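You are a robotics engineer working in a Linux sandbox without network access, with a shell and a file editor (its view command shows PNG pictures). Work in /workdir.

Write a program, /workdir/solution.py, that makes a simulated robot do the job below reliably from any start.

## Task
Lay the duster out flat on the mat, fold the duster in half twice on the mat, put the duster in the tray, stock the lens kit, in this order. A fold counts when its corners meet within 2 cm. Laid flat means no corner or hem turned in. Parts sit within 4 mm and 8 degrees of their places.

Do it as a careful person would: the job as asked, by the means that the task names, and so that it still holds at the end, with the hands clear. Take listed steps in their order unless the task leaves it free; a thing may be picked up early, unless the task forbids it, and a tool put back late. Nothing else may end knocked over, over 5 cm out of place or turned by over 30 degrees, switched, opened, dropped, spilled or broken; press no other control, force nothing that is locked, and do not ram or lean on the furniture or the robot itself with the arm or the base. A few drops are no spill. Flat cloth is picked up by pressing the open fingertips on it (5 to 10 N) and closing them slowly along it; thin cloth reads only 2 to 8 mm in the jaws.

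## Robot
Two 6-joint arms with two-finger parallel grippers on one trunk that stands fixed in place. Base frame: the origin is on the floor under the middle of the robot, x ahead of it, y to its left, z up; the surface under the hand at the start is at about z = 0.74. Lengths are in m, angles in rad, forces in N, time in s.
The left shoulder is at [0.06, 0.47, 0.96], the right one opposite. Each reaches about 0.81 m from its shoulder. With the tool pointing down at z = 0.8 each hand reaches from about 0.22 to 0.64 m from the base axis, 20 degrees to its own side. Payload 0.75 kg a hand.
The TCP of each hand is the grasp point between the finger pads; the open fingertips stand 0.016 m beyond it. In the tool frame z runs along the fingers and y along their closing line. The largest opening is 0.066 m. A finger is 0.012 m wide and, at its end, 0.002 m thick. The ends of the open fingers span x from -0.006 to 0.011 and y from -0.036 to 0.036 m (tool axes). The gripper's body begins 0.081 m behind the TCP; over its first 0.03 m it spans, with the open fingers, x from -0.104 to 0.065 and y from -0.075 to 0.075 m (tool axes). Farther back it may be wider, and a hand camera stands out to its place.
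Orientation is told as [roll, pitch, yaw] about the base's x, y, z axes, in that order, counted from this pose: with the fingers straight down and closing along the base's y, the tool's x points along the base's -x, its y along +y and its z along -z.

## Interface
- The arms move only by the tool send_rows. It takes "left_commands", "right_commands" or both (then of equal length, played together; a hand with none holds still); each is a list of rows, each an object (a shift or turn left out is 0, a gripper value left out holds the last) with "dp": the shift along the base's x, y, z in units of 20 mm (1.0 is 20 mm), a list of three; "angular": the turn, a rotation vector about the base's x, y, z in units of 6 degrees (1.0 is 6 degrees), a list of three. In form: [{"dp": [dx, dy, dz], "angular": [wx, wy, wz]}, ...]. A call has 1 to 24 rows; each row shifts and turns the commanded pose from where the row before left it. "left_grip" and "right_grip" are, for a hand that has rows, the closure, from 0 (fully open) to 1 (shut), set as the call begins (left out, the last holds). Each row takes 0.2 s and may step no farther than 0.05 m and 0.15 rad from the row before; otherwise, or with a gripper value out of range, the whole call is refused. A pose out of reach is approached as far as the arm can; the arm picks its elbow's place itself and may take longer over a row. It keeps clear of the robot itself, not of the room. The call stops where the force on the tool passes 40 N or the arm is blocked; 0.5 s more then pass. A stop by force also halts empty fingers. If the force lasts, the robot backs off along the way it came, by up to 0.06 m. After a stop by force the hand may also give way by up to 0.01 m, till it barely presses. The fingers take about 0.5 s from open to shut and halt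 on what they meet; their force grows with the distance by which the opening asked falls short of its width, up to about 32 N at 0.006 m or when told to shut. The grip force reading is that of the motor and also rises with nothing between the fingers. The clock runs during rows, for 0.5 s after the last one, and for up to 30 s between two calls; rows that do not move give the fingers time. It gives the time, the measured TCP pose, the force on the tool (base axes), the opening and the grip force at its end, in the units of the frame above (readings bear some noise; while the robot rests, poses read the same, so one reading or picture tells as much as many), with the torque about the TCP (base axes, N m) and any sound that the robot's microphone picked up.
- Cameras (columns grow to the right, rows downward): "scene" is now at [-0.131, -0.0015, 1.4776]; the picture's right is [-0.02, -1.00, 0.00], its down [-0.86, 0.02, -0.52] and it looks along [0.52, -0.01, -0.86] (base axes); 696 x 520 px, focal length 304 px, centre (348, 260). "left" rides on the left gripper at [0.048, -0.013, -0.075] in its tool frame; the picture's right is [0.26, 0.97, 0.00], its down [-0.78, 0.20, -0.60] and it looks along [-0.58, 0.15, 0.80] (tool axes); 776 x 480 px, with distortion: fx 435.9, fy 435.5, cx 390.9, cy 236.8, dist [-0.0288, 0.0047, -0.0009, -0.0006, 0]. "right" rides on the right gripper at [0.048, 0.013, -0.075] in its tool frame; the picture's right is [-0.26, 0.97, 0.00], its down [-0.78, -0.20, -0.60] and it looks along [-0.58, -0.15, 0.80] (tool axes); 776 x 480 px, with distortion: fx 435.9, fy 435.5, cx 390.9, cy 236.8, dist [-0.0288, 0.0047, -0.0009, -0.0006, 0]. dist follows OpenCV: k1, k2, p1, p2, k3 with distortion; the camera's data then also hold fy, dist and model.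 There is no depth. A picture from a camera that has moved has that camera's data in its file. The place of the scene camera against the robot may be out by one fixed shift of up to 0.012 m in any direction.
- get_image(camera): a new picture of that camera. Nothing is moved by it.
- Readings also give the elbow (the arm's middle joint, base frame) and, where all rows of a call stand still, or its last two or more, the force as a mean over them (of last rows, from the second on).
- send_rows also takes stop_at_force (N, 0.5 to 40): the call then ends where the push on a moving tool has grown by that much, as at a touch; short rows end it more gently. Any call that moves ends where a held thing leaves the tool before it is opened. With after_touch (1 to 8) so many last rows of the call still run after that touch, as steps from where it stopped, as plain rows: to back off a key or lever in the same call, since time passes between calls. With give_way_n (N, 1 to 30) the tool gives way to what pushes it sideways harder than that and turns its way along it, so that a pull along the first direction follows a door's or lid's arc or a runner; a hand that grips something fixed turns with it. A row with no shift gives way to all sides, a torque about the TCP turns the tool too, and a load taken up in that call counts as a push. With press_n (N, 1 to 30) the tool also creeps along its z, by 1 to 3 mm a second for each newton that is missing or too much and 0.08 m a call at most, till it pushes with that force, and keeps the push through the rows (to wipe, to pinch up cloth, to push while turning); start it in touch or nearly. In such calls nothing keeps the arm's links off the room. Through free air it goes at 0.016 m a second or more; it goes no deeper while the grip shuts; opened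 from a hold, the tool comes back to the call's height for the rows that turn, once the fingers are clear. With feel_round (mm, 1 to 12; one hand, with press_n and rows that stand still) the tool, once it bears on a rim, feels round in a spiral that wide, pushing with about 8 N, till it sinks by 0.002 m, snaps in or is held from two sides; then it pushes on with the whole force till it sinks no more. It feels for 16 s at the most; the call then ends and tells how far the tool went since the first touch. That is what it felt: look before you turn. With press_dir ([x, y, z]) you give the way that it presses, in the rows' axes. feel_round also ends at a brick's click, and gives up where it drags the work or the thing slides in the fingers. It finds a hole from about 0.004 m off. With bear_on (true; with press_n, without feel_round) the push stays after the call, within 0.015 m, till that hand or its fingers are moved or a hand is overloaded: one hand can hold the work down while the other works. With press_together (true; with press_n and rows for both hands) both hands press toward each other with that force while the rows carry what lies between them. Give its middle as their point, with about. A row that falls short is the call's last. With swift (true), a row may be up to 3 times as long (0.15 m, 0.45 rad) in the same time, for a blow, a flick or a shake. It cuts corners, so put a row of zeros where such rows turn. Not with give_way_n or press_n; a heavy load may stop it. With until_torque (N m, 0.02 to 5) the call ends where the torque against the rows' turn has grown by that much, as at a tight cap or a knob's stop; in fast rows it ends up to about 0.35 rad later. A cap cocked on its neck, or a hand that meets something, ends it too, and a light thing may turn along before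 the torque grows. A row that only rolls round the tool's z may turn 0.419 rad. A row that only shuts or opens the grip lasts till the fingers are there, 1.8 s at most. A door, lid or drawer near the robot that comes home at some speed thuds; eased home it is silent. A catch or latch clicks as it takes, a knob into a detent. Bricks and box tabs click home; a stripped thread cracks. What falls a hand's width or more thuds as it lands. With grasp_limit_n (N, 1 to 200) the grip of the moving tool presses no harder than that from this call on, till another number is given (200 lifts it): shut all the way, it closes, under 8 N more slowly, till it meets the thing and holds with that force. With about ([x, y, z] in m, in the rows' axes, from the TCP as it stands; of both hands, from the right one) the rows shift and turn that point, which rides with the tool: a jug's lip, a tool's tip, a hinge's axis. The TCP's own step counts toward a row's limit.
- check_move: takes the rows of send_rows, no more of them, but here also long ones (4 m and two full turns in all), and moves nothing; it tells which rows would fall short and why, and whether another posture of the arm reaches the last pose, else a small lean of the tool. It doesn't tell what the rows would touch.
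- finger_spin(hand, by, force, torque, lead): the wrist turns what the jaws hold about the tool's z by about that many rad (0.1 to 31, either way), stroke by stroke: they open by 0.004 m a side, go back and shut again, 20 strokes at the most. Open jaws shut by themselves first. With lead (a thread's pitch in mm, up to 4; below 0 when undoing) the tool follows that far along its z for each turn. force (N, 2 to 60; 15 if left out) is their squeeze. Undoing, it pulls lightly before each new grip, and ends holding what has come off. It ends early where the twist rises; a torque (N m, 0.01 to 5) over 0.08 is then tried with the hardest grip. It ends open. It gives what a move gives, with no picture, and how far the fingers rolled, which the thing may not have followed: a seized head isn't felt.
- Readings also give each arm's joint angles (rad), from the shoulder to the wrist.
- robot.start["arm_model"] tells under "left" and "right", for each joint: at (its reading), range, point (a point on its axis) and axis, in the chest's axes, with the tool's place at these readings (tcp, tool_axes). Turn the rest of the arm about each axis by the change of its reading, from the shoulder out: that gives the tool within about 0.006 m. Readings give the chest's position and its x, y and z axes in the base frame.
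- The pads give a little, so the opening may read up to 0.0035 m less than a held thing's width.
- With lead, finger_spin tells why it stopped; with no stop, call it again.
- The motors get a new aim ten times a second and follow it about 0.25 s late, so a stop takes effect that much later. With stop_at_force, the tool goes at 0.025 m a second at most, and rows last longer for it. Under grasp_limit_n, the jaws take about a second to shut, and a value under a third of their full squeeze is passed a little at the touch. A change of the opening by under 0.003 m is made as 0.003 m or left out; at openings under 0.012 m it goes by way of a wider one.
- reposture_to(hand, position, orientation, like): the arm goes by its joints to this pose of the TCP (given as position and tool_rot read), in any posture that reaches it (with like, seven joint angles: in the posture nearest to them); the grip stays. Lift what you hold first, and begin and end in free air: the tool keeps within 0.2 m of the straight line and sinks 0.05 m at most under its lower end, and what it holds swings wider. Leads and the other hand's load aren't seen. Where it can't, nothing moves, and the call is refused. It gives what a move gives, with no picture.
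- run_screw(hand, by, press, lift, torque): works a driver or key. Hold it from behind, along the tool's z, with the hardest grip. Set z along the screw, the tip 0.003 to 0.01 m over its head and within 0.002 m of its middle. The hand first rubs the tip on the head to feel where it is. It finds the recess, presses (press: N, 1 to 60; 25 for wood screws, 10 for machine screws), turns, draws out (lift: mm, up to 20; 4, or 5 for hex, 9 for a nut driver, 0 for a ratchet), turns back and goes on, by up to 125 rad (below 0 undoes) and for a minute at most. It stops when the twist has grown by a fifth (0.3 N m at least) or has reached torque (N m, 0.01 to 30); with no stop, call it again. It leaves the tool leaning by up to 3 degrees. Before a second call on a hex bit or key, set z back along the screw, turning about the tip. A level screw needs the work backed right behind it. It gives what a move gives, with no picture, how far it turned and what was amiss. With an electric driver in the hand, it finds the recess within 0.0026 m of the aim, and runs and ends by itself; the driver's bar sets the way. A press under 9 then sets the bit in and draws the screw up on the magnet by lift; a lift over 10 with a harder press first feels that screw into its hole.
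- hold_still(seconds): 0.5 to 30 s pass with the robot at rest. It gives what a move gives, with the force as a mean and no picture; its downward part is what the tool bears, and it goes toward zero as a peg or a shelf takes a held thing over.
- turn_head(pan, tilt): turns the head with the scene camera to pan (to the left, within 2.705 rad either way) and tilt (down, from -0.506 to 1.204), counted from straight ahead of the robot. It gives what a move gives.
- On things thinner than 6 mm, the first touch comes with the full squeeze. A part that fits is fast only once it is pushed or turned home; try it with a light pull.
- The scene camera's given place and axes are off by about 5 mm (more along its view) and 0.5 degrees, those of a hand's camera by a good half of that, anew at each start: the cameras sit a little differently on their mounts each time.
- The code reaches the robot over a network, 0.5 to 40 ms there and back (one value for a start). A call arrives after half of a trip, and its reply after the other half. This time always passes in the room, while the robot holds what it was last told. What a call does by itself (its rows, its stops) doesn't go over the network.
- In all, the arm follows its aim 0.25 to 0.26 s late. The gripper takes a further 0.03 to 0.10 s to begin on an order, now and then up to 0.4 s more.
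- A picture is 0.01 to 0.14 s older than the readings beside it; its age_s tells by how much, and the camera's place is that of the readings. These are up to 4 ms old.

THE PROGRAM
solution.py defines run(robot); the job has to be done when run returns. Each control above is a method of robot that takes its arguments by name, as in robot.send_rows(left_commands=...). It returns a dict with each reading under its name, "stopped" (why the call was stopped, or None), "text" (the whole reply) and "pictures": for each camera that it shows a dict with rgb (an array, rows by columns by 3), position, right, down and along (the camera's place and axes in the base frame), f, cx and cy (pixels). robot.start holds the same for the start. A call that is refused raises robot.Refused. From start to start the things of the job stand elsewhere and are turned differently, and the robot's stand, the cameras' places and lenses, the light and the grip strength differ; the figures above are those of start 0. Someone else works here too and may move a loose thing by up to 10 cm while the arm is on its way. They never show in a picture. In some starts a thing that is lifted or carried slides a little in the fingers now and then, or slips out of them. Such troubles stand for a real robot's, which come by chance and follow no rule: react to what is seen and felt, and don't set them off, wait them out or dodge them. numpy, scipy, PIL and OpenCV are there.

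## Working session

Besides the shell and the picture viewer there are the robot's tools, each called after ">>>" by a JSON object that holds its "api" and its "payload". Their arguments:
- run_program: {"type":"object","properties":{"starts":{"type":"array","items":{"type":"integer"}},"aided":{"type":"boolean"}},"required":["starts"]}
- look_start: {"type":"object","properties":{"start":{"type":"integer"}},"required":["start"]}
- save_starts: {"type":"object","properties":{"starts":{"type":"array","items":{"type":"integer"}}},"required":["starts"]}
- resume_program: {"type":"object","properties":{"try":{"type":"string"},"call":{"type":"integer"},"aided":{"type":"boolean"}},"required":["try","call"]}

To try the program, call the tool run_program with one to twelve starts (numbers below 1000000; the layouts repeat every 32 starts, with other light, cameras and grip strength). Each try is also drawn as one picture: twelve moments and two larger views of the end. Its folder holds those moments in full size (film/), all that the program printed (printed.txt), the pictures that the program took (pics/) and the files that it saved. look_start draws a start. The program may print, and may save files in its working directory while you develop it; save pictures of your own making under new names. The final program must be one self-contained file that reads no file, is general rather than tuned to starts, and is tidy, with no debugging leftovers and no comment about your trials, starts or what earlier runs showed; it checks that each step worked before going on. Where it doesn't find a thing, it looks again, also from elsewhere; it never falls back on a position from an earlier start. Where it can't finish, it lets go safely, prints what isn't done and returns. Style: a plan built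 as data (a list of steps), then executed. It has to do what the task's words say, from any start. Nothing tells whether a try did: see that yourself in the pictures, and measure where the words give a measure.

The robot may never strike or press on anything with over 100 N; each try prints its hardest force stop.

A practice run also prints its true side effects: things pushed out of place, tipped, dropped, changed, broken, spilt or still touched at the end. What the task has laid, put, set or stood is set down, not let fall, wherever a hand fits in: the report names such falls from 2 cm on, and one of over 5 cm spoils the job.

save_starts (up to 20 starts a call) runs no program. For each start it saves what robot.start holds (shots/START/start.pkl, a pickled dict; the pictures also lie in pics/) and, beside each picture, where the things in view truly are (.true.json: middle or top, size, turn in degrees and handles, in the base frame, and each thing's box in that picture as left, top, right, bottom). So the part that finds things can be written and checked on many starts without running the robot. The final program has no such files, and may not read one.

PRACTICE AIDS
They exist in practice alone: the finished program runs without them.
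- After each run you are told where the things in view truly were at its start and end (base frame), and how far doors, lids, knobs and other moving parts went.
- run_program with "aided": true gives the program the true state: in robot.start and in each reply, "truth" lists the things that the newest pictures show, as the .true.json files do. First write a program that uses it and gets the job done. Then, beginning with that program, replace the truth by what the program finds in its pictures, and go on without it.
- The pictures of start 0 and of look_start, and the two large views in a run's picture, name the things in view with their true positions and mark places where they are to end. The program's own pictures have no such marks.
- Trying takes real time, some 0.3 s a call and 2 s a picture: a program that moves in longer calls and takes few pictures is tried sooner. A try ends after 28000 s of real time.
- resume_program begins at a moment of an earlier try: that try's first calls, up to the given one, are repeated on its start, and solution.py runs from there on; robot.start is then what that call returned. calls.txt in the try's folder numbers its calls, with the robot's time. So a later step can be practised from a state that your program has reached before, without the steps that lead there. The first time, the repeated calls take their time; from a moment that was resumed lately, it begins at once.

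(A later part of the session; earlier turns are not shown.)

```bash
cd /workdir && cat src/25* src/30* src/40*
```

```text
# ---------------------------------------------------------------- fitting shapes to pictures

def log_colours(view, blur=0.8):
    return np.log(cv2.GaussianBlur(view.rgb.astype(np.float32), (0, 0), blur) + 12)


def read_at(picture, view, points):
    """The picture's values where it shows these points; not a number outside it."""
    pixels = np.clip(view.project(points), -1e4, 1e4).astype(np.float32).reshape(len(points), -1, 2)
    values = cv2.remap(picture, pixels[..., 0], pixels[..., 1], cv2.INTER_LINEAR, borderValue=[np.nan] * 4)
    return values.reshape(points.shape[:-1] + picture.shape[2:])


def grid_round(centre, half, step):
    lines = [middle + np.arange(-reach, reach + pace / 2, pace) for middle, reach, pace in zip(centre, half, step)]
    return np.stack(np.meshgrid(*lines), -1).reshape(-1, len(centre))


def fit(score, guess, spread, blurs):
    """The values near a guess that score best, and their score.

    Ever closer swarms of values are tried; score also takes the width of the edges that it is to look for.
    """
    random = np.random.default_rng(0)
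    middle, scatter = np.zeros(len(guess)), np.eye(len(guess))
    for blur in np.geomspace(*blurs, 14):
        tries = random.multivariate_normal(middle, scatter, 300)
        scores = score(guess + tries * spread, blur) - 0.004 * np.sum(tries ** 2, axis=1)
        best = tries[np.argsort(-scores)[:40]]
        scatter = 0.3 * scatter + 0.7 * (best - middle).T @ (best - middle) / len(best)
        middle = best.mean(0)
    found = guess + middle * spread
    return found, score(found[None], blurs[1])[0]


FINGER_EDGES = [((0.0146, 0.045, -0.0135), (0.0075, 0.0353, 0.0165), (1, 0, 0.6)),
                ((0.0075, 0.0333, 0.0165), (-0.0023, 0.0333, 0.0165), (0, -1, 0)),
                ((-0.0023, 0.0333, 0.0165), (-0.0076, 0.0333, -0.0135), (0, -1, 0))]


def camera_offset(views):
    """How far a hand's camera sits from its given place, by the open fingers in views in the tool's frame."""
    light = np.max([log_colours(view).mean(2) for view in views], axis=0)
    points = np.vstack([np.linspace(start, end, 13)[1:-1] for start, end, _ in FINGER_EDGES])
    outward = np.repeat([way for _, _, way in FINGER_EDGES], 11, axis=0)
    points, outward = (np.vstack([one, one * [1, -1, 1]]) for one in (points, outward))

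    def score(offsets, blur):
        outside, inside = (read_at(light, views[0], points - offsets[:, None] + way * blur * outward) for way in (1, -1))
        return np.nan_to_num((outside - inside) / (np.abs(outside - inside) + 0.3)).mean(1)

    return fit(score, np.zeros(3), np.full(3, 0.004), (0.003, 0.0003))[0]


# ---------------------------------------------------------------- the robot

class Rig:
    """Moves the arms and takes pictures, correcting both by what calibrate found."""

    def __init__(self, robot):
        self.robot, self.state = robot, robot.start
        self.errors = {camera: np.zeros(9) for camera in ("scene", *HANDS)}
        self.random = np.random.default_rng(0)
        self.backdrop = None
        self.trail = dict.fromkeys(HANDS, 1)  # 1 where held cloth leaves the jaws towards the heading yaw, else -1

    def reading(self, hand):
        axes = Rotation.from_euler("xyz", self.state[hand + "_tool_rot"]).as_matrix() @ FINGERS_DOWN
        return np.array(self.state[hand + "_position"]), axes

    def corrected(self, hand, p, axes, sign=1):
        twist = sign * posture(hand, p, axes)[1] @ self.errors[hand][:6]
        return p + twist[3:], turn(twist[:3]) @ axes

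    def tool(self, hand):
        return self.corrected(hand, *self.reading(hand))

    def tips(self, hand):
        p, axes = self.tool(hand)
        return p + FINGERTIP * axes[:, 2]

    def pose(self, hand):
        p, axes = self.tool(hand)
        lean = np.degrees(np.arccos(np.clip(-axes[2, 2], -1, 1))) * towards(heading(axes[:, 2]))
        yaw, ahead = heading((leaning(*lean).T @ axes)[:, 1]) - 90, bearing(hand, p)
        return np.r_[p, ahead + wrap(yaw - ahead), lean]

    def width(self, hand):
        return self.state[hand + "_width"]

    def force(self, hand):
        return np.array(self.state[hand + "_contact_force"])

    def shot(self, camera):
        """An uncorrected view, and a function that corrects it for given errors."""
        view = View.of(self.robot.get_image(camera=camera)["pictures"][camera])
        if camera == "scene":
            return view, lambda errors: view.moved(errors[:6], view.position)
        p, axes = self.reading(camera)
        twists = posture(camera, p, axes)[1]
        return view, lambda errors: view.moved(
            twists @ errors[:6] + np.r_[0, 0, 0, axes @ errors[6:]], p)

    def look(self, camera):
        return self.shot(camera)[1](self.errors[camera])

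    def send(self, rows, grip=None, **options):
        """Play rows of (shift, turn) for each hand; grip gives openings. True if all were played."""
        for hand, opening in (grip or {}).items():
            options[hand + "_grip"] = 1 - opening / FULL_OPENING
        for first in range(0, max(map(len, rows.values())), 24):
            commands = {hand + "_commands": [{"dp": list(shift / 0.02), "angular": list(np.degrees(spin) / 6)}
                                             for shift, spin in steps[first:first + 24]]
                        for hand, steps in rows.items()}
            self.state = self.robot.send_rows(**commands, **options)
            show(self, rows)  #D
            if self.state["stopped"] or "short by" in self.state["text"]:
                return False
        return True

    def shift(self, shifts, step=0.02, rows=1, **options):
        rows = max(rows, *(int(np.ceil(norm(shift) / step)) for shift in shifts.values()))
        return self.send({hand: [(np.asarray(shift, float) / rows, np.zeros(3))] * rows
                          for hand, shift in shifts.items()}, **options)

    def stay(self, hands, rows=1, **options):
        return self.shift({hand: np.zeros(3) for hand in hands}, rows=rows, **options)

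    def rows_through(self, paths):
        rows = {}
        for hand, poses in paths.items():
            stations = [self.reading(hand)] + [self.corrected(hand, pose[:3], tool_axes(*pose[3:]), -1) for pose in poses]
            rows[hand] = [(b[0] - a[0], turn_between(a[1], b[1])) for a, b in zip(stations, stations[1:])]
        split = {hand: [] for hand in rows}
        for together in zip(*rows.values()):
            parts = 1 + int(max(max(norm(shift) / 0.049, norm(spin) / 0.145) for shift, spin in together))
            for hand, (shift, spin) in zip(rows, together):
                split[hand] += [(shift / parts, spin / parts)] * parts
        return split

    def move(self, paths, step=0.04, **options):
        """Take each hand through its poses (one, or as many as the other's), leaning it where reach needs that."""
        paths = {hand: np.vstack([self.pose(hand), path]) for hand, path in paths.items()}
        for hand, path in paths.items():
            ahead = bearing(hand, path.T)
            path[:, 3] = ahead + wrap(path[:, 3] - ahead)
        dense = {hand: [] for hand in paths}
        for leg in range(1, max(map(len, paths.values()))):
            count = 1 + int(max(max(norm(change[:3]) / step, norm(change[3:]) / 6)
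                                for change in (path[leg] - path[leg - 1] for path in paths.values())))
            for hand, path in paths.items():
                dense[hand] += [within_reach(hand, pose) for pose in np.linspace(*path[leg - 1:leg + 1], count + 1)[1:]]
        for _ in range(5):
            if self.send(self.rows_through(dense), **options):
                return True
            done = np.argmin(sum(norm((np.array(poses) - self.pose(hand)) * POSE_SCALE, axis=1)
                                 for hand, poses in dense.items()))
            dense = {hand: poses[done + 2:] for hand, poses in dense.items()}
            if "left the tool" not in (self.state["stopped"] or "left the tool") or not any(dense.values()):
                break
        return False

    def settle(self, poses, within=0.0015, **options):
        """Repeat a short move till the soft joints have really got there, or what lies below holds the hand up."""
        poses = {hand: np.array(within_reach(hand, pose)) for hand, pose in poses.items()}
        for attempt in range(4):
            for hand, pose in poses.items():
                if attempt and self.force(hand)[2] > 12:
                    pose[2] = max(pose[2], self.pose(hand)[2])
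            misses = [self.pose(hand) - pose for hand, pose in poses.items()]
            if all(norm(miss[:3]) < within and norm(miss[3:]) < 500 * within for miss in misses):
                break
            self.move(poses, step=0.02, **options)

    def miss(self, hand, pose):
        """The turn and the shift that would take a hand to a pose."""
        p, axes = self.tool(hand)
        return np.r_[turn_between(axes, tool_axes(*pose[3:])), pose[:3] - p]

    def swoop(self, fixes, drop, deeper=0.0, **options):
        """Back off with every joint and come straight down again, moved by a fix, so that the joints stick as before."""
        rows = {}
        for hand, fix in fixes.items():
            twists = posture(hand, *self.reading(hand))[1]
            rates = np.linalg.solve(twists, np.r_[0, 0, 0, UP])
            way = np.where(np.abs(rates) > 0.5, np.sign(rates), [-1, 1, 1, 1, 1, 1])
            up = np.r_[0, 0, 0, UP] * drop
            aside = twists @ (way * np.radians([1.2, 0.8, 0.8, 3, 3, 3]))
            aside[5] = 0.006
            steps = [up, aside] + [(fix - aside) / 2] * 2 + [-up / 3] * round(3 + 3 * deeper / drop)
            rows[hand] = [(step[3:], step[:3]) for step in steps]
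        return self.send(rows, **options)

    def rise(self, hands, z):
        self.shift({hand: UP * max(0.0, z - self.pose(hand)[2]) for hand in hands}, step=0.03)

    def park(self, hands=HANDS):
        away = [hand for hand in hands if norm(self.pose(hand)[:3] - PARKED[hand][:3]) > 0.04]
        if away:
            self.move({hand: [np.r_[self.pose(hand)[:2], max(self.pose(hand)[2], 0.93), self.pose(hand)[3:]],
                              PARKED[hand]] for hand in away})

    def calibrate(self, shots, mat):
        """Refine the errors of joints and cameras, and the mat's place, by views of the mat's border."""
        joints = np.r_[np.radians([0.5, 0.5, 0.5, 2, 2, 3]), [0.0005] * 3]
        spread = np.r_[np.radians([0.5] * 3), [0.01] * 6, joints, joints]
        cameras = ("scene", *HANDS)
        known = np.array([self.errors[camera] for camera in cameras])
        seen = [(cameras.index(camera), correct, mat_border(view.rgb)) for camera, view, correct in shots]

        def misfit(x):
            errors = known + (x[2:] * spread).reshape(3, 9)
            return np.concatenate([off_border(correct(errors[i]), pixels, mat + x[:2] / 100) * 0.2
                                   for i, correct, pixels in seen if len(pixels) > 20] + [x[2:] * 0.5])

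        x = least_squares(misfit, np.zeros(29), loss="soft_l1", f_scale=0.5).x
        self.errors = dict(zip(cameras, known + (x[2:] * spread).reshape(3, 9)))
        log("calibrated", mat + x[:2] / 100, [(c, np.degrees(e[:6]).round(2).tolist(), (e[6:] * 1000).round(1).tolist()) if c != "scene" else (np.degrees(e[:3]).round(2).tolist(), (e[3:6] * 1000).round(1).tolist()) for c, e in self.errors.items()], "rms px", np.sqrt(np.mean(misfit(x)[:-27] ** 2)) * 5, [len(s[2]) for s in seen])  #D
        return mat + x[:2] / 100


SURVEY = [
    {"left": (-0.08, 0.17, 0.97, -55, 0, 0), "right": (-0.17, -0.24, 0.97, 50, 6, 8)},
    {"left": (0.02, 0.20, 0.88, -115, 0, 0), "right": (-0.13, -0.20, 0.88, 5, 20, 2)},
    {"left": (0.0, 0.07, 0.88, 15, 10, 3), "right": (-0.15, -0.22, 0.88, 95, 0, 15)},
]


def survey(rig):
    """Find the mat, and calibrate the arms and cameras on it. Returns its centre."""
    rig.move({hand: PARKED[hand] for hand in HANDS}, grip=dict.fromkeys(HANDS, FULL_OPENING))
    for pan, tilt in [(0.22, 0.9), (0.0, 1.0), (0.45, 0.9)]:
        rig.state = rig.robot.turn_head(pan=pan, tilt=tilt)
        shots = [("scene", *rig.shot("scene"))]
        table = shots[0][1].from_above([0.5, 0.2], 0.45, 0.002)
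        places = table.places(pixels_of(mat_mask(table.rgb)))
        if len(places) and np.all(np.abs(np.ptp(places, axis=0) - 2 * MAT_HALF) < 0.06):
            break
    else:
        raise Failed("the mat was not found")
    mat, rig.backdrop = (places.min(0) + places.max(0)) / 2, shots[0][1].rgb
    fingers = {hand: [] for hand in HANDS}
    for poses in SURVEY:
        rig.move({hand: np.add(pose, [*mat, 0, 0, 0, 0]) for hand, pose in poses.items()})
        rig.stay(HANDS)
        for hand in HANDS:
            shots.append((hand, *rig.shot(hand)))
            fingers[hand].append(shots[-1][1].in_frame(*rig.reading(hand)))
    for hand in HANDS:
        rig.errors[hand][6:] = camera_offset(fingers[hand])
    log("OFFSETS", [rig.errors[hand][6:] * 1000 for hand in HANDS])  #D
    return rig.calibrate(shots, mat)


# ---------------------------------------------------------------- taking hold of cloth

PRESS = {"press_n": 7, "press_dir": [0, 0, -1]}
PINCH_OPENING = 0.05


def wrist_for(hand, point, pleat, leeway, least_tilt=0):
    """(cost, yaw, tilt) of the best way to pinch up a pleat of that heading at a point, or None."""
    ahead = bearing(hand, point)
    margin = 0.015 * towards(ahead)
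    options = []
    for off in range(-leeway, leeway + 1, 10):
        for yaw in (ahead + wrap(pleat + off - ahead), ahead + wrap(pleat + off + 180 - ahead)):
            if abs(yaw - ahead) > 115:
                continue
            for tilt in range(least_tilt, 40, 3):
                if all(reachable(hand, tips_at(point + margin * side, z, yaw, tilt))
                       for side, z in [(1, TABLE), (-1, TABLE), (0, TABLE + 0.06)]):
                    options.append((abs(off) + 0.3 * tilt + 0.1 * abs(yaw - ahead), yaw, tilt))
                    break
    return min(options, default=None)


def roll_of(rig, hand):
    return np.degrees(np.arcsin(rig.tool(hand)[1][2, 1]))


def rock(rig, rolls, rows):
    """Press the fingertips down while rolling them. Returns each hand's roll and height."""
    still = np.zeros(3)
    rig.send({hand: [(still, at(towards(rig.pose(hand)[3]), 0) * np.radians(roll - roll_of(rig, hand)) / 2)] * 2
              + [(still, still)] * rows for hand, roll in rolls.items()}, **PRESS)
    return {hand: (roll_of(rig, hand), rig.tips(hand)[2]) for hand in rolls}


def press_level(rig, hands):
    """Press both fingertips of each hand on the table: it sits lowest where they are level."""
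    one = rock(rig, dict.fromkeys(hands, -4), 7)
    other = rock(rig, dict.fromkeys(hands, 4), 2)
    level = {hand: np.clip((one[hand][0] + other[hand][0]) / 2 + np.degrees(
        (one[hand][1] - other[hand][1]) / (rig.width(hand) + 0.002)), -3, 3) for hand in hands}
    got = rock(rig, level, 1)
    if any(abs(got[hand][0] - level[hand]) > 0.5 for hand in hands):
        got = rock(rig, level, 1)
    log("level", level, got)  #D


@dataclass
class Hold:
    """Where to pinch: at a tip of the cloth, in a pleat of that heading.

    With an offset the outer fingertip stands that far from the tip; without, the jaws close across the tip.
    """
    tip: Tip
    pleat: float
    offset: np.ndarray = None

    @classmethod
    def across(cls, tip):
        return cls(tip, heading(tip.outward))

    def wrist(self, hand):
        if self.offset is None:
            return wrist_for(hand, self.tip.point - 0.02 * self.tip.outward, self.pleat, 50)
        return wrist_for(hand, self.tip.point + self.offset - 0.01 * self.tip.outward, self.pleat, 20, 15)


def viewpoint(point, z, yaw, tilt, aside=0.0):
    """A pose from which the hand's camera sees a point between the open fingers."""
    pose = tips_at(point, z, yaw, tilt)
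    pose[:3] = at(point, z) - tool_axes(*pose[3:]) @ [-0.028, aside, 0.095]
    return pose


def height_of(views, point):
    """The height of the cloth's border, which the first view shows over a point of the table."""
    masks = [duster_mask(view.rgb) for view in views]
    pixel = views[0].project(at(point, TABLE))
    steps = np.linspace(-0.012, 0.012, 25)
    square = np.array([(x, y, 0) for x in steps for y in steps])

    def mismatch(z):
        points = views[0].on_plane(pixel, z) + square
        one, other = (sample(mask, view.project(points)) for mask, view in zip(masks, views))
        return np.mean(one != other) + 0.3 * (z - TABLE)

    return min(TABLE + np.arange(0, 0.05, 0.002), key=mismatch)


def pinch_spot(views, hold, yaw, opening):
    """Where to close the jaws, from two close views of the tip; None if it is not there."""
    def cloth_at(z, around, radius):
        chart = views[0].from_above(around, 0.08, 0.0005, z)
        mask = opened(duster_mask(chart.rgb), 5)
        places = chart.places(pixels_of(mask))
        return chart, mask, places[norm(places - around, axis=1) < radius]

    _, _, cloth = cloth_at(TABLE, hold.tip.point, 0.035 if hold.offset is not None else 0.05)
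    if len(cloth) < 50:
        save("p", views[0].rgb, text="none")  #D
        return None
    seen = cloth[np.argmax(cloth @ hold.tip.outward)]
    z = height_of(views, seen)
    end = views[0].on_plane(views[0].project(at(seen, TABLE)), z)[:2]
    chart, mask, cloth = cloth_at(z, end, 0.025)
    across, steps = towards(yaw + 90), np.arange(-0.05, 0.0501, 0.001)
    if hold.offset is not None:
        spot = end + hold.offset - across * np.sign(across @ hold.tip.outward) * opening / 2
    else:
        inward = unit(cloth.mean(0) - end)
        for depth in np.arange(0.014, 0.029, 0.002):
            covered = steps[sample(mask, chart.pixels(end + depth * inward + steps[:, None] * across))]
            if len(covered) > 1000 * opening + 3:
                break
        if len(covered) == 0:
            return None
        slack = max(0, (np.ptp(covered) - opening) / 2 - 0.003)
        middle = (covered[0] + covered[-1]) / 2
        spot = end + depth * inward + across * (middle - np.clip(middle, -slack, slack))
    save("p", chart.rgb, chart.pixels(np.array([hold.tip.point, end, spot + across * opening / 2, spot - across * opening / 2])), f"z{(z - TABLE) * 1000:.0f} {off_corner(at(end, z))}")  #D
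    return spot


def holding(rig, hand):
    return 0.0002 < rig.width(hand) < 0.025 and rig.state[hand + "_grip_force"] > 1.5


def touch_down(rig, spots, wrists, opening, within, aim=None):
    """Press the level fingertips on the spots, after rehearsing the way in the air; land again where they miss.

    After each landing, aim may tell a better spot for the hand.
    """
    hover = 0.016
    poses = {hand: tips_at(spot, TABLE + hover, *wrists[hand]) for hand, spot in spots.items()}
    rig.move({hand: [pose + np.r_[height * UP, 0, 0, 0] for height in (0.03, 0.004)] for hand, pose in poses.items()},
             step=0.03, grip=dict.fromkeys(spots, opening))
    for _ in range(2):
        rig.swoop({hand: rig.miss(hand, pose) for hand, pose in poses.items()}, 0.015)
    fixes, drop, deeper = {hand: rig.miss(hand, pose) * 0.7 for hand, pose in poses.items()}, 0.015, hover
    for attempt in range(6):
        rig.swoop(fixes, drop, deeper)
        rig.stay(fixes, rows=4, **PRESS)
        if aim:
            poses = {hand: tips_at(aim(hand), TABLE + hover, *wrists[hand]) for hand in fixes}
        misses = {hand: rig.miss(hand, poses[hand]) * [1, 1, 1, 1, 1, 0] for hand in fixes}
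        log("TOUCH", *[(h, (m[3:5] * 1000).round(1).tolist(), np.degrees(m[:3]).round(1).tolist(), rig.force(h)) for h, m in misses.items()])  #D
        fixes = {hand: miss for hand, miss in misses.items()
                 if max(norm(miss[3:]), 0.002 * abs(roll_of(rig, hand))) > within * (1 + 0.15 * attempt)}
        drop, deeper = 0.021, 0.0
        if not fixes:
            break


def shut_on(rig, hands):
    """Close the pressed fingertips along the cloth. Returns the hands that missed, opened again."""
    for hand in hands: hp(rig, hand)  #D
    for _ in range(3):
        if rig.stay(hands, grip=dict.fromkeys(hands, 0), grasp_limit_n=30, **PRESS) and all(
                rig.width(hand) < 0.006 for hand in hands):
            break
    rig.stay(hands)
    for hand in hands: hp(rig, hand); log("SHUT", _calls[0], hand, rig.width(hand), rig.state[hand + "_grip_force"], rig.tips(hand), own())  #D
    missed = [hand for hand in hands if not holding(rig, hand)]
    if missed:
        rig.shift({hand: 0.04 * UP for hand in missed})
    return missed


def close_on(rig, spots, wrists, opening, lift=0.055):
    """Press the fingertips on the spots, close them along the cloth and lift. Returns the hands that missed."""
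    poses = {hand: tips_at(spot, TABLE + 0.009, *wrists[hand]) for hand, spot in spots.items()}
    rig.move({hand: [pose + np.r_[height * UP, 0, 0, 0] for height in (0.04, 0.012)] for hand, pose in poses.items()},
             step=0.02, grip=dict.fromkeys(spots, opening))
    rig.settle(poses, 0.002)
    press_level(rig, spots)
    for _ in range(3):
        if rig.stay(spots, grip=dict.fromkeys(spots, 0), grasp_limit_n=30, **PRESS) and all(
                rig.width(hand) < 0.006 for hand in spots):
            break
    rig.shift({hand: lift * UP for hand in spots}, grip=dict.fromkeys(spots, 0), grasp_limit_n=200)
    for hand in spots: log("PINCH", hand, opening, wrists[hand], rig.width(hand), off_corner(rig.tips(hand)))  #D
    return [hand for hand in spots if not holding(rig, hand)]


def pinch(rig, holds):
    """Pinch up the cloth at each given hand's hold. True if every hand has it."""
    wrists = {hand: hold.wrist(hand)[1:] for hand, hold in holds.items()}
    waiting, opening = list(holds), PINCH_OPENING
    for hand, hold in holds.items():
        rig.trail[hand] = -np.sign(hold.tip.outward @ towards(wrists[hand][0]))
    rig.rise(waiting, 0.86)
    for attempt in range(3):
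        views = {hand: [] for hand in waiting}
        for aside in (0.03, 0.0):
            poses = {hand: viewpoint(holds[hand].tip.point, TABLE, *wrists[hand], aside * SIDE_OF[hand])
                     for hand in waiting}
            if aside and not attempt:
                poses = {hand: [np.r_[pose[:2], 0.88, pose[3:]], pose] for hand, pose in poses.items()}
            rig.move(poses, grip=dict.fromkeys(waiting, FULL_OPENING))
            for hand in waiting:
                views[hand].insert(0, rig.look(hand))
        spots = {hand: pinch_spot(views[hand], holds[hand], wrists[hand][0], opening) for hand in waiting}
        if any(spot is None for spot in spots.values()):
            return False
        waiting = close_on(rig, spots, wrists, opening)
        if not waiting:
            return True
        opening = min(FULL_OPENING, opening + 0.008)
    return False


def let_go(rig, hands, opening=0.03):
    rig.stay(hands, grip=dict.fromkeys(hands, opening))
    rig.rise(hands, 0.86)


def set_down(rig, hands):
    rig.move({hand: rig.pose(hand) - np.r_[max(0, rig.tips(hand)[2] - TABLE - 0.02) * UP, 0, 0, 0] for hand in hands})
    let_go(rig, hands)


def span(rig):
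    return norm(rig.tips("left") - rig.tips("right"))


def stretch(rig, most):
    """Part the hands till the cloth is taut, or to the given width."""
    apart = unit(rig.tips("left") - rig.tips("right"))
    for _ in range(4):
        before = span(rig)
        if before > most - 0.004 or not all(holding(rig, hand) for hand in HANDS):
            break
        way = apart * (most + 0.006 - before) / 2
        rig.shift({"left": way, "right": -way}, step=0.004, stop_at_force=5)
        log("stretch", before, span(rig))  #D
        if span(rig) < before + 0.004:
            break


def stroke_wrist(hand, start, end):
    farthest = max(start, end, key=lambda p: norm(p - SHOULDER[hand][:2]))
    return wrist_for(hand, farthest, bearing(hand, farthest), 0)


def drag(rig, strokes):
    """Press the shut fingertips of each hand on the cloth at a start and pull it along the table to an end."""
    wrists = {hand: stroke_wrist(hand, *stroke)[1:] for hand, stroke in strokes.items()}
    rig.rise(strokes, 0.82)
    rig.move({hand: [tips_at(start, z, *wrists[hand]) for z in (0.82, TABLE + 0.025)]
              for hand, (start, _) in strokes.items()}, grip=dict.fromkeys(strokes, 0))
    rig.settle({hand: tips_at(start, TABLE + 0.008, *wrists[hand]) for hand, (start, _) in strokes.items()}, 0.003)
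    rig.stay(strokes, rows=7, **PRESS)
    begun = {hand: rig.tips(hand)[:2] for hand in strokes}
    pieces = 1 + int(max(norm(end - start) for start, end in strokes.values()) / 0.025)
    for piece in range(1, pieces + 3):
        ways = {hand: begun[hand] + (end - start) * min(1, piece / pieces) - rig.tips(hand)[:2]
                for hand, (start, end) in strokes.items()}
        if piece > pieces and max(map(norm, ways.values())) < 0.004:
            break
        rig.shift({hand: at(way, 0) for hand, way in ways.items()}, step=0.008, **PRESS)
    rig.move({hand: rig.pose(hand) + np.r_[0.06 * UP, 0, 0, 0] for hand in strokes}, step=0.02)
```

```bash
cd /workdir && cat src/50*
```

```text
# ---------------------------------------------------------------- spreading the duster

DIAGONAL = 0.355


def duster_outline(rig, mat, note=""):
    """The duster's outline on the table, as the scene camera sees it."""
    view = rig.look("scene")
    chart = view.from_above(mat, 0.33, 0.0015, TABLE + 0.002)
    mask = largest(opened(duster_mask(chart.rgb), 3))
    if mask.sum() < 500:
        raise Failed("the duster is not in sight")
    outline = outline_of(chart, mask)
    vp(view, chart, f"{note} A={area_of(outline):.4f}", [tip.point for tip in tips_of(outline)])  #D
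    return outline


def area_of(outline):
    return cv2.contourArea(outline.astype(np.float32))


def hanging_cloth(rig, camera, top):
    """A view, and the pixels in it of the cloth that hangs below top."""
    view = rig.look(camera)
    mask = yellower_than_walls(view.rgb)
    if camera == "scene":
        mask &= ~(yellower_than_walls(rig.backdrop) & (cv2.absdiff(view.rgb, rig.backdrop).max(2) < 30))
        frame = view.project([top + [0, y, z] for y, z in [(-0.27, 0.02), (0.27, 0.02), (0.27, -0.52), (-0.27, -0.52)]])
        mask &= cv2.fillConvexPoly(np.zeros(mask.shape), frame.round().astype(np.int32), 1) > 0
    return view, pixels_of(largest(opened(mask, 3)))


def upright(view, pixels, point, axis):
    """The places of pixels in the upright plane through a point that is square to the base's x (0) or y (1)."""
    rays = view.rays(pixels)
    return view.position + rays * (point[axis] - view.position[axis]) / rays[:, [axis]]


def hanging_shape(rig):
    """How far the duster hangs below the hands, and the area that it spans."""
    top = (rig.tips("left") + rig.tips("right")) / 2
    view, pixels = hanging_cloth(rig, "scene", top)
    if len(pixels) < 50:
        return SIDE, 0.0
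    points = upright(view, pixels, top, 0)
    area = area_of(cv2.convexHull(points[:, 1:].astype(np.float32)))
    save("s", view.rgb[0:360, 170:530], [view.project(c) - [170, 0] for c in own()], f"D={top[2] - points[:, 2].min():.3f} A={area:.3f} {[off_corner(rig.tips(h)) for h in HANDS]}"); log("HANG", top, own() - top, span(rig), [(rig.width(h), rig.state[h + "_grip_force"]) for h in HANDS])  #D
    return np.clip(top[2] - points[:, 2].min(), 0.15, 0.33), area


def hands_holding(rig):
    return [hand for hand in HANDS if holding(rig, hand)]


def near_edge(mat):
    return mat[0] - MAT_HALF[0] - 0.025


def in_the_open(mat, point):
    """Whether a place is clear of the tray and of the table's edge."""
    return point[1] > mat[1] - MAT_HALF[1] - 0.012 and point[0] > near_edge(mat) + 0.01


def take_an_end(rig, mat, outline):
    """Pinch any end of the duster, or else its middle, with the hand that gets there best."""
    options = [(tip.angle + Hold.across(tip).wrist(hand)[0] + 120 * rig.random.random(), hand, tip)
               for tip in tips_of(outline, bluntest=160) for hand in HANDS
               if in_the_open(mat, tip.point - [0.015, 0.03]) and Hold.across(tip).wrist(hand)]
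    if options:
        _, hand, tip = min(options, key=lambda option: option[0])
        pinch(rig, {hand: Hold.across(tip)})
        return
    middle = max(grid_round(outline.mean(0), [0.06, 0.06], [0.01, 0.01]),
                 key=lambda p: cv2.pointPolygonTest(outline.astype(np.float32), p.tolist(), True))
    for hand in HANDS:
        wrist = wrist_for(hand, middle, bearing(hand, middle), 20)
        if wrist:
            close_on(rig, {hand: middle}, {hand: wrist[1:]}, PINCH_OPENING)
            return
    raise Failed("the duster is out of reach")


def dangle(rig, mat, hand, roll):
    """Let the duster hang from one raised hand, leaving its jaws that far round from the top."""
    top = np.array([0.39, 0.08 if hand == "left" else np.clip(mat[1] - 0.2, -0.08, -0.04), 1.40])
    ahead, now = bearing(hand, top), rig.pose(hand)
    raised = tips_at(top, top[2], ahead - SIDE_OF[hand] * roll + 90 * (1 - rig.trail[hand]), 72, ahead)
    rig.move({hand: [np.r_[now[:2], max(now[2], 1.05), now[3:]], raised]})
    rig.stay([hand], rows=8)


def level_at(hand, point, back=0.0):
    """The pose with level fingers that point across the table, their tips that far short of a point."""
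    yaw = -90 * SIDE_OF[hand]
    return np.r_[point - (back + FINGERTIP) * at(towards(yaw), 0), yaw, 90 * towards(yaw)]


def lowest_of(points):
    return points[points[:, 2] < points[:, 2].min() + 0.003].mean(0)


def lean_of(points, tip, above):
    """How far the middle of the hanging cloth lies beside its tip, that far above it."""
    band = points[(np.abs(points[:, 2] - tip[2] - above) < 0.003) & (norm(points - tip, axis=1) < above + 0.04)]
    return np.clip((band.min(0) + band.max(0)) / 2 - tip, -0.012, 0.012) * [1, 1, 0] if len(band) else np.zeros(3)


def lowest_corner(rig, hand, top, above):
    """Where to take the cloth that hangs from top, that far above its lowest tip; None if it is not seen."""
    scene, frontal = hanging_cloth(rig, "scene", top)
    if len(frontal) < 100:
        return None
    tip, sights = lowest_of(upright(scene, frontal, top, 0)), []
    save("s", scene.rgb[0:360, 170:530], [scene.project(c) - [170, 0] for c in [tip, *own()[np.argsort(own()[:, 2])[:1]]]], f"D={top[2] - tip[2]:.3f} {[off_corner(top)]}")  #D
    for back, lower, aside in [(0.15, 0.05, 0.0), (0.09, 0.02, 0.03), (0.09, 0.02, -0.03)]:
        rig.move({hand: level_at(hand, at(tip + [aside, 0, 0], max(tip[2] - lower, 0.92)), back)}, grip={hand: FULL_OPENING})
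        view, pixels = hanging_cloth(rig, hand, top)
        if len(pixels) < 200:
            save("a", view.rgb, text="none")  #D
            return None
        tip = lowest_of(upright(view, pixels, tip, 1))
        save("a", view.rgb, [view.project(tip), view.project(own()[own()[:, 2].argmin()])] if len(own()) else [], f"{hand[0]} {off_corner(tip)}")  #D
        sights.append((view.position, unit(tip - view.position)))
        tip[1] = lowest_of(upright(scene, frontal, tip, 0))[1]
    (one, from_one), (two, from_two) = sights[1:]
    ranges, gap = np.linalg.lstsq(np.c_[from_one, -from_two], two - one, rcond=None)[:2]
    crossing = two + ranges[1] * from_two
    log("TIP", "scene", (own()[own()[:, 2].argmin()] - tip) * 1000, "hand", (own()[own()[:, 2].argmin()] - crossing) * 1000, np.sqrt(gap.sum()) * 1000, norm(frontal - scene.project(crossing), axis=1).min())  #D
    if gap.sum() < 0.005 ** 2 and norm(frontal - scene.project(crossing), axis=1).min() < 5 and norm(crossing - tip) < 0.07:
        tip = crossing
    sideways = upright(view, pixels, tip, 1)
    tip = lowest_of(sideways)
    return tip + above * UP + lean_of(sideways, tip, above) + lean_of(upright(scene, frontal, tip, 0), tip, above)


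def take_lowest_corner(rig, mat, holder):
    """Dangle the duster and take its lowest tip, which is a corner, with the other hand. True if both hold it."""
    taker = HANDS[holder == "left"]
    rig.trail[taker] = 1
    for roll, above in [(90, 0.02), (125, 0.025), (70, 0.03), (150, 0.035)]:
        dangle(rig, mat, holder, roll)
        if not holding(rig, holder):
            break
        spot = lowest_corner(rig, taker, rig.tips(holder), above)
        if spot is not None:
            rig.settle({taker: level_at(taker, spot, 0.05)}, 0.004)
            rig.move({taker: level_at(taker, spot, -0.014)}, step=0.015)
            rig.settle({taker: level_at(taker, spot, -0.014)}, 0.004)
            rig.stay([taker], grip={taker: 0}, grasp_limit_n=200)
            rig.stay([taker], rows=2)
            hp(rig, taker, "air"); log("AIR", taker, rig.width(taker), rig.state[taker + "_grip_force"], off_corner(rig.tips(taker)), (own()[off_corner(rig.tips(taker))[0]] - rig.tips(taker)) if len(own()) else None, span(rig))  #D
            if holding(rig, taker) and (rig.width(taker) > 0.001 or not holding(rig, holder)):
                return holding(rig, holder)
            rig.stay([taker], grip={taker: FULL_OPENING})
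            rig.move({taker: level_at(taker, spot, 0.2)})
    return False


def hand_over(rig, mat, holder):
    """Pass the duster on by its lowest corner, unless the hands then hold it by a whole diagonal."""
    if not take_lowest_corner(rig, mat, holder):
        if hands_holding(rig) == [holder]:
            rig.park([HANDS[holder == "left"]])
            put_down(rig, mat, holder)
    elif span(rig) < DIAGONAL:
        hold_abreast(rig, mat, 0.9 * span(rig))
        rig.stay([holder], grip={holder: FULL_OPENING})
        rig.shift({holder: np.array([0, 0.06 * SIDE_OF[holder], 0.04])})


def put_down(rig, mat, hand):
    """Lower the duster from one hand onto the middle of the mat."""
    place = np.array([mat[0] - 0.08, min(mat[1], 0.12) if hand == "right" else mat[1]])
    yaw = bearing(hand, place)
    rig.move({hand: [tips_at(place + [0.04, 0], 1.2, yaw, 30), tips_at(place, TABLE + 0.04, yaw, 15)]})
    let_go(rig, [hand], FULL_OPENING)


def abreast(rig, y, width, x, z, tilt, lean=None):
    """Poses for the hands on a line across the table, the right one at y."""
    places = {"left": (x, y + width), "right": (x, y)}
    return {hand: tips_at(p, z, -87 * SIDE_OF[hand] * rig.trail[hand], tilt, bearing(hand, p) if lean is None else lean)
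            for hand, p in places.items()}


def hold_abreast(rig, mat, width):
    hung = abreast(rig, min(mat[1] - 0.14, 0.06), width, mat[0] - 0.04, 1.17, 35)
    lift = np.r_[max(0, 0.88 - min(rig.pose(hand)[2] for hand in HANDS)) * UP, 0, 0, 0]
    rig.move({hand: [rig.pose(hand) + lift, hung[hand]] for hand in HANDS})
    rig.move(hung)


def right_reach(y, distance):
    """How far ahead a place at y is when it has that distance from the right shoulder."""
    return SHOULDER["right"][0] + np.sqrt(distance ** 2 - (y - SHOULDER["right"][1]) ** 2)


def lay(rig, y, width, depth, touch, ending):
    """Let the hanging cloth touch down at x = touch, and trail it towards the robot through the last stations.

    True if both hands still hold it.
    """
    touch = min(touch, right_reach(y, 0.755))
    log("LAY", width, depth, y, touch)  #D
    stations = [(touch, TABLE + depth + 0.04, 35), (touch - 0.06, TABLE + depth - 0.03, 35), *ending]
    for part in (stations[:1], stations[1:]):
        poses = [abreast(rig, y, width, *station) for station in part]
        rig.move({hand: [pose[hand] for pose in poses] for hand in HANDS}, step=0.025)
        if len(hands_holding(rig)) < 2:
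            return False
    return True


def take_next_corner(rig, mat, width, depth):
    """Lay down the triangle that hangs from a diagonal, and take its apex with the left hand."""
    y = np.clip(max(mat[1] - 0.15, 0.03), mat[1] - 0.18, mat[1] + 0.25 - width)
    near, rest = near_edge(mat) + 0.025, max(0.02, depth - 0.24)
    if not lay(rig, y, width, depth, near + min(depth, 0.24) + 0.08,
               [(near + 0.03, TABLE + rest + 0.03, 25), (near, TABLE + rest, 25)]):
        return
    set_down(rig, ["left"])
    rig.park(["left"])
    held, options = rig.tips("right")[:2], []
    for tip in tips_of(duster_outline(rig, mat, "laid")):
        hem = tip.point - held
        if hem[0] > 0.08 and norm(hem) > 0.22 and Hold.across(tip).wrist("left"):
            options.append((max(0, abs(norm(hem) - SIDE + 0.015) - 0.015) * 1000
                            + 0.5 * abs(tip.angle - 90) + 0.5 * heading(hem), tip))
    log("NEXT", [(cost, tip.point, norm(tip.point - held), tip.angle, off_corner(tip.point)) for cost, tip in options])  #D
    if options:
        pinch(rig, {"left": Hold.across(min(options, key=lambda option: option[0])[1])})
    else:
        set_down(rig, ["right"])


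def right_hem(mat):
    """The y at which the spread duster's right hem is clear of the tray and yet in reach."""
    return np.clip(-0.03, mat[1] - 0.188, mat[1] - 0.165)


def lay_over_edge(rig, mat, width, depth):
    """Trail the hanging cloth out till its held hem is past the table's edge, where it unfurls when let go."""
    edge = near_edge(mat)
    if not lay(rig, right_hem(mat) + 0.037, width, depth, edge + 0.40,
               [(edge + 0.03, TABLE + 0.08, 10), (edge - 0.035, TABLE + 0.06, 20, 180), (edge - 0.035, TABLE + 0.016, 30, 180)]):
        return
    rig.look("scene"); log("OVER", own())  #D
    rig.stay(HANDS, grip=dict.fromkeys(HANDS, 0.03))
    rig.shift({hand: np.array([0.04, 0, 0.08]) for hand in HANDS})


def hem_holds(mat, outline):
    """Holds at both ends of the cleanest hem that the hands can reach, in pleats that run along it; or None."""
    tips = [tip for tip in tips_of(outline, bluntest=135) if in_the_open(mat, tip.point)]
    options = []
    for left, right in permutations(tips, 2):
        hem = left.point - right.point
        outward = towards(heading(hem) - 90)
        outward *= np.sign((left.point - outline.mean(0)) @ outward)
        beyond = (outline - left.point) @ outward
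        if 0.22 < norm(hem) < 0.335 and -20 < heading(hem) < 130 and beyond.max() < 0.04 and beyond.min() < -0.1:
            sag = norm(outline - (left.point + right.point) / 2, axis=1).min()
            cost = 1000 * abs(norm(hem) - SIDE) + 0.5 * (abs(left.angle - 90) + abs(right.angle - 90)) + 500 * (beyond.max() + sag)
            options.append((cost + 0.1 * abs(heading(hem) - 90), {
                hand: Hold(Tip(tip.point, unit(outward + SIDE_OF[hand] * unit(hem)), 90), heading(hem),
                           -0.005 * outward - 0.02 * SIDE_OF[hand] * unit(hem)) for hand, tip in zip(HANDS, (left, right))}))
    log("HEMS", [(cost, [off_corner(hold.tip.point) for hold in holds.values()], [bool(hold.wrist(hand)) for hand, hold in holds.items()]) for cost, holds in options])  #D
    return next((holds for cost, holds in sorted(options, key=lambda option: option[0])
                 if cost < 120 and all(hold.wrist(hand) for hand, hold in holds.items())), None)


def far_corners(outline):
    """The left and the right end of a far hem that lies at its full length; or None."""
    options = []
    for left, right in permutations(tips_of(outline, bluntest=125), 2):
        hem = left.point - right.point
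        ahead = towards(heading(hem) - 90)
        if abs(norm(hem) - SIDE) < 0.028 and ahead[0] > 0.7 and np.max((outline - left.point) @ ahead) < 0.02:
            options.append((abs(norm(hem) - SIDE), [left.point, right.point]))
    return np.array(min(options, key=lambda option: option[0])[1]) if options else None


def lies_square(mat, outline):
    """Whether the cloth has its full width all the way from its far hem to the table's edge."""
    corners = far_corners(outline)
    if corners is None:
        return False
    along = unit(corners[0] - corners[1])
    on_table = outline[outline[:, 0] > near_edge(mat) + 0.015]
    across, behind = ((on_table - corners[1]) @ np.c_[along, towards(heading(along) + 90)]).T
    lengths = np.array([behind[np.abs(across - side) < 0.015].max(initial=0.01) for side in (0, norm(corners[0] - corners[1]))])
    ends = corners[::-1] + lengths[:, None] * towards(heading(along) + 90)
    fill = area_of(on_table) / (lengths.mean() * SIDE)
    log("SQUARE", norm(corners[0] - corners[1]), lengths, ends, fill)  #D
    return fill > 0.95 and all(end[0] < near_edge(mat) + 0.03 or length > SIDE - 0.012 for end, length in zip(ends, lengths))


def draw_onto_mat(rig, mat):
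    """Pull the duster onto the mat by its sides, as near to the far corners as the hands reach."""
    far = mat[0] - MAT_HALF[0] + 0.008 + SIDE
    goals = np.array([[far, right_hem(mat) + SIDE], [far, right_hem(mat)]])
    for _ in range(3):
        rig.park()
        corners = far_corners(duster_outline(rig, mat, "draw"))
        log("DRAW", corners is not None and goals - corners)  #D
        if corners is None or np.max(goals[:, 0] - corners[:, 0]) < 0.02:
            return
        along, strokes = unit(corners[0] - corners[1]), {}
        for hand, corner, goal in zip(HANDS, corners, goals):
            for behind in np.arange(0.2, 0.019, -0.01):
                stroke = (corner + behind * towards(heading(along) + 90) - 0.018 * SIDE_OF[hand] * along,
                          goal - [behind, 0.018 * SIDE_OF[hand]])
                if in_the_open(mat, stroke[0]) and stroke_wrist(hand, *stroke):
                    strokes[hand] = stroke
        log("STROKES", strokes)  #D
        if len(strokes) < 2:
            return
        drag(rig, strokes)


@dataclass
class Sheet:
    """The four-sided figure that an outline follows; corners run far left, far right, near right, near left."""
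    corners: np.ndarray
    gaps: np.ndarray
    waviness: float

    @classmethod
    def of(cls, outline):
        box = cv2.boxPoints(cv2.minAreaRect(outline.astype(np.float32))).astype(float)
        box = box[np.argsort(-wrap(heading((box - box.mean(0)).T) + 90))]
        corners = np.roll(box, -np.argmax(box @ [1, 1]), 0)
        for tolerance in (0.015, 0.005):
            lines = []
            for start, end in zip(corners, np.roll(corners, -1, 0)):
                along = unit(end - start)
                s, d = ((outline - start) @ np.c_[along, along[::-1] * [-1, 1]]).T
                near = (np.abs(d) < tolerance) & (s > 0.012) & (s < norm(end - start) - 0.012)
                slope, offset = np.polyfit(s[near], d[near], 1) if near.sum() > 15 else (0, 0)
                normal = along[::-1] * [-1, 1] - slope * along
                lines.append(np.r_[normal, normal @ start + offset])
            lines = np.array(lines)
            corners = np.array([np.linalg.solve(lines[[i - 1, i], :2], lines[[i - 1, i], 2]) for i in range(4)])
        return cls(corners, np.array([norm(outline - corner, axis=1).min() for corner in corners]),
                   np.abs(outline @ lines[:, :2].T - lines[:, 2]).min(1).max())

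    @property
    def sides(self):
        return norm(np.roll(self.corners, -1, 0) - self.corners, axis=1)


def sheet_seen(rig, mat, note=""):
    rig.park()
    sheet = Sheet.of(duster_outline(rig, mat, note))
    log("SHEET", note, sheet.corners, sheet.sides, sheet.gaps, sheet.waviness, [off_corner(c) for c in sheet.corners])  #D
    return sheet


def has_shape(sheet, mat, width, depth, leeway):
    """Whether the sheet is a plain rectangle of that size on the mat."""
    return (np.all(np.abs(sheet.sides - [width, depth] * 2) < leeway) and max(sheet.gaps.max(), sheet.waviness) < 0.016
            and np.all(np.abs(sheet.corners - mat) < MAT_HALF + 0.015))


def lies_flat(rig, mat):
    return has_shape(sheet_seen(rig, mat, "flat?"), mat, SIDE, SIDE, 0.014)


def work_in_the_air(rig, mat):
    """Open out the duster between both hands, and go on as its shape allows."""
    diagonal = span(rig) > DIAGONAL
    width = span(rig) + 0.008
    hold_abreast(rig, mat, width)
    if not diagonal:
        stretch(rig, 0.275)
        width = max(width, span(rig) + 0.008)
    depth, area = hanging_shape(rig)
    if len(hands_holding(rig)) < 2:
        return
    if diagonal:
        take_next_corner(rig, mat, width, depth)
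    elif area > 0.066 and depth > 0.25:
        lay_over_edge(rig, mat, width, depth)
    else:
        let_go(rig, [HANDS[rig.random.integers(2)]], FULL_OPENING)


def duster_found(rig, mat):
    """The outline of the duster on the table; if it is not there, it may cling to a shut hand."""
    for hand in HANDS:
        try:
            return duster_outline(rig, mat, "free")
        except Failed:
            put_down(rig, mat, hand)
            rig.park()
    return duster_outline(rig, mat)


def spread(rig, mat):
    """Pass the duster from corner to corner till it hangs open, trail it out, and draw it onto the mat."""
    retakes, drawn = 0, False
    for _ in range(70):
        hands = hands_holding(rig)
        log("ROUND", rig.state["time"], _calls[0], hands, retakes)  #D
        idle = [hand for hand in HANDS if hand not in hands]
        if hands and idle and rig.width(idle[0]) < 0.01:
            rig.stay(idle, grip={idle[0]: FULL_OPENING})
        rig.park(idle)
        if len(hands) == 2:
            work_in_the_air(rig, mat)
            drawn = False
        elif hands:
            hand_over(rig, mat, hands[0])
            retakes = 0
        else:
            outline = duster_found(rig, mat)
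            if not drawn and lies_square(mat, outline):
                draw_onto_mat(rig, mat)
                drawn = True
                if lies_flat(rig, mat):
                    return
            elif area_of(outline) > 0.03 and retakes < 3 and (holds := hem_holds(mat, outline)):
                pinch(rig, holds)
                retakes += 1
            else:
                take_an_end(rig, mat, outline)
    raise Failed("the duster would not lie flat")
```

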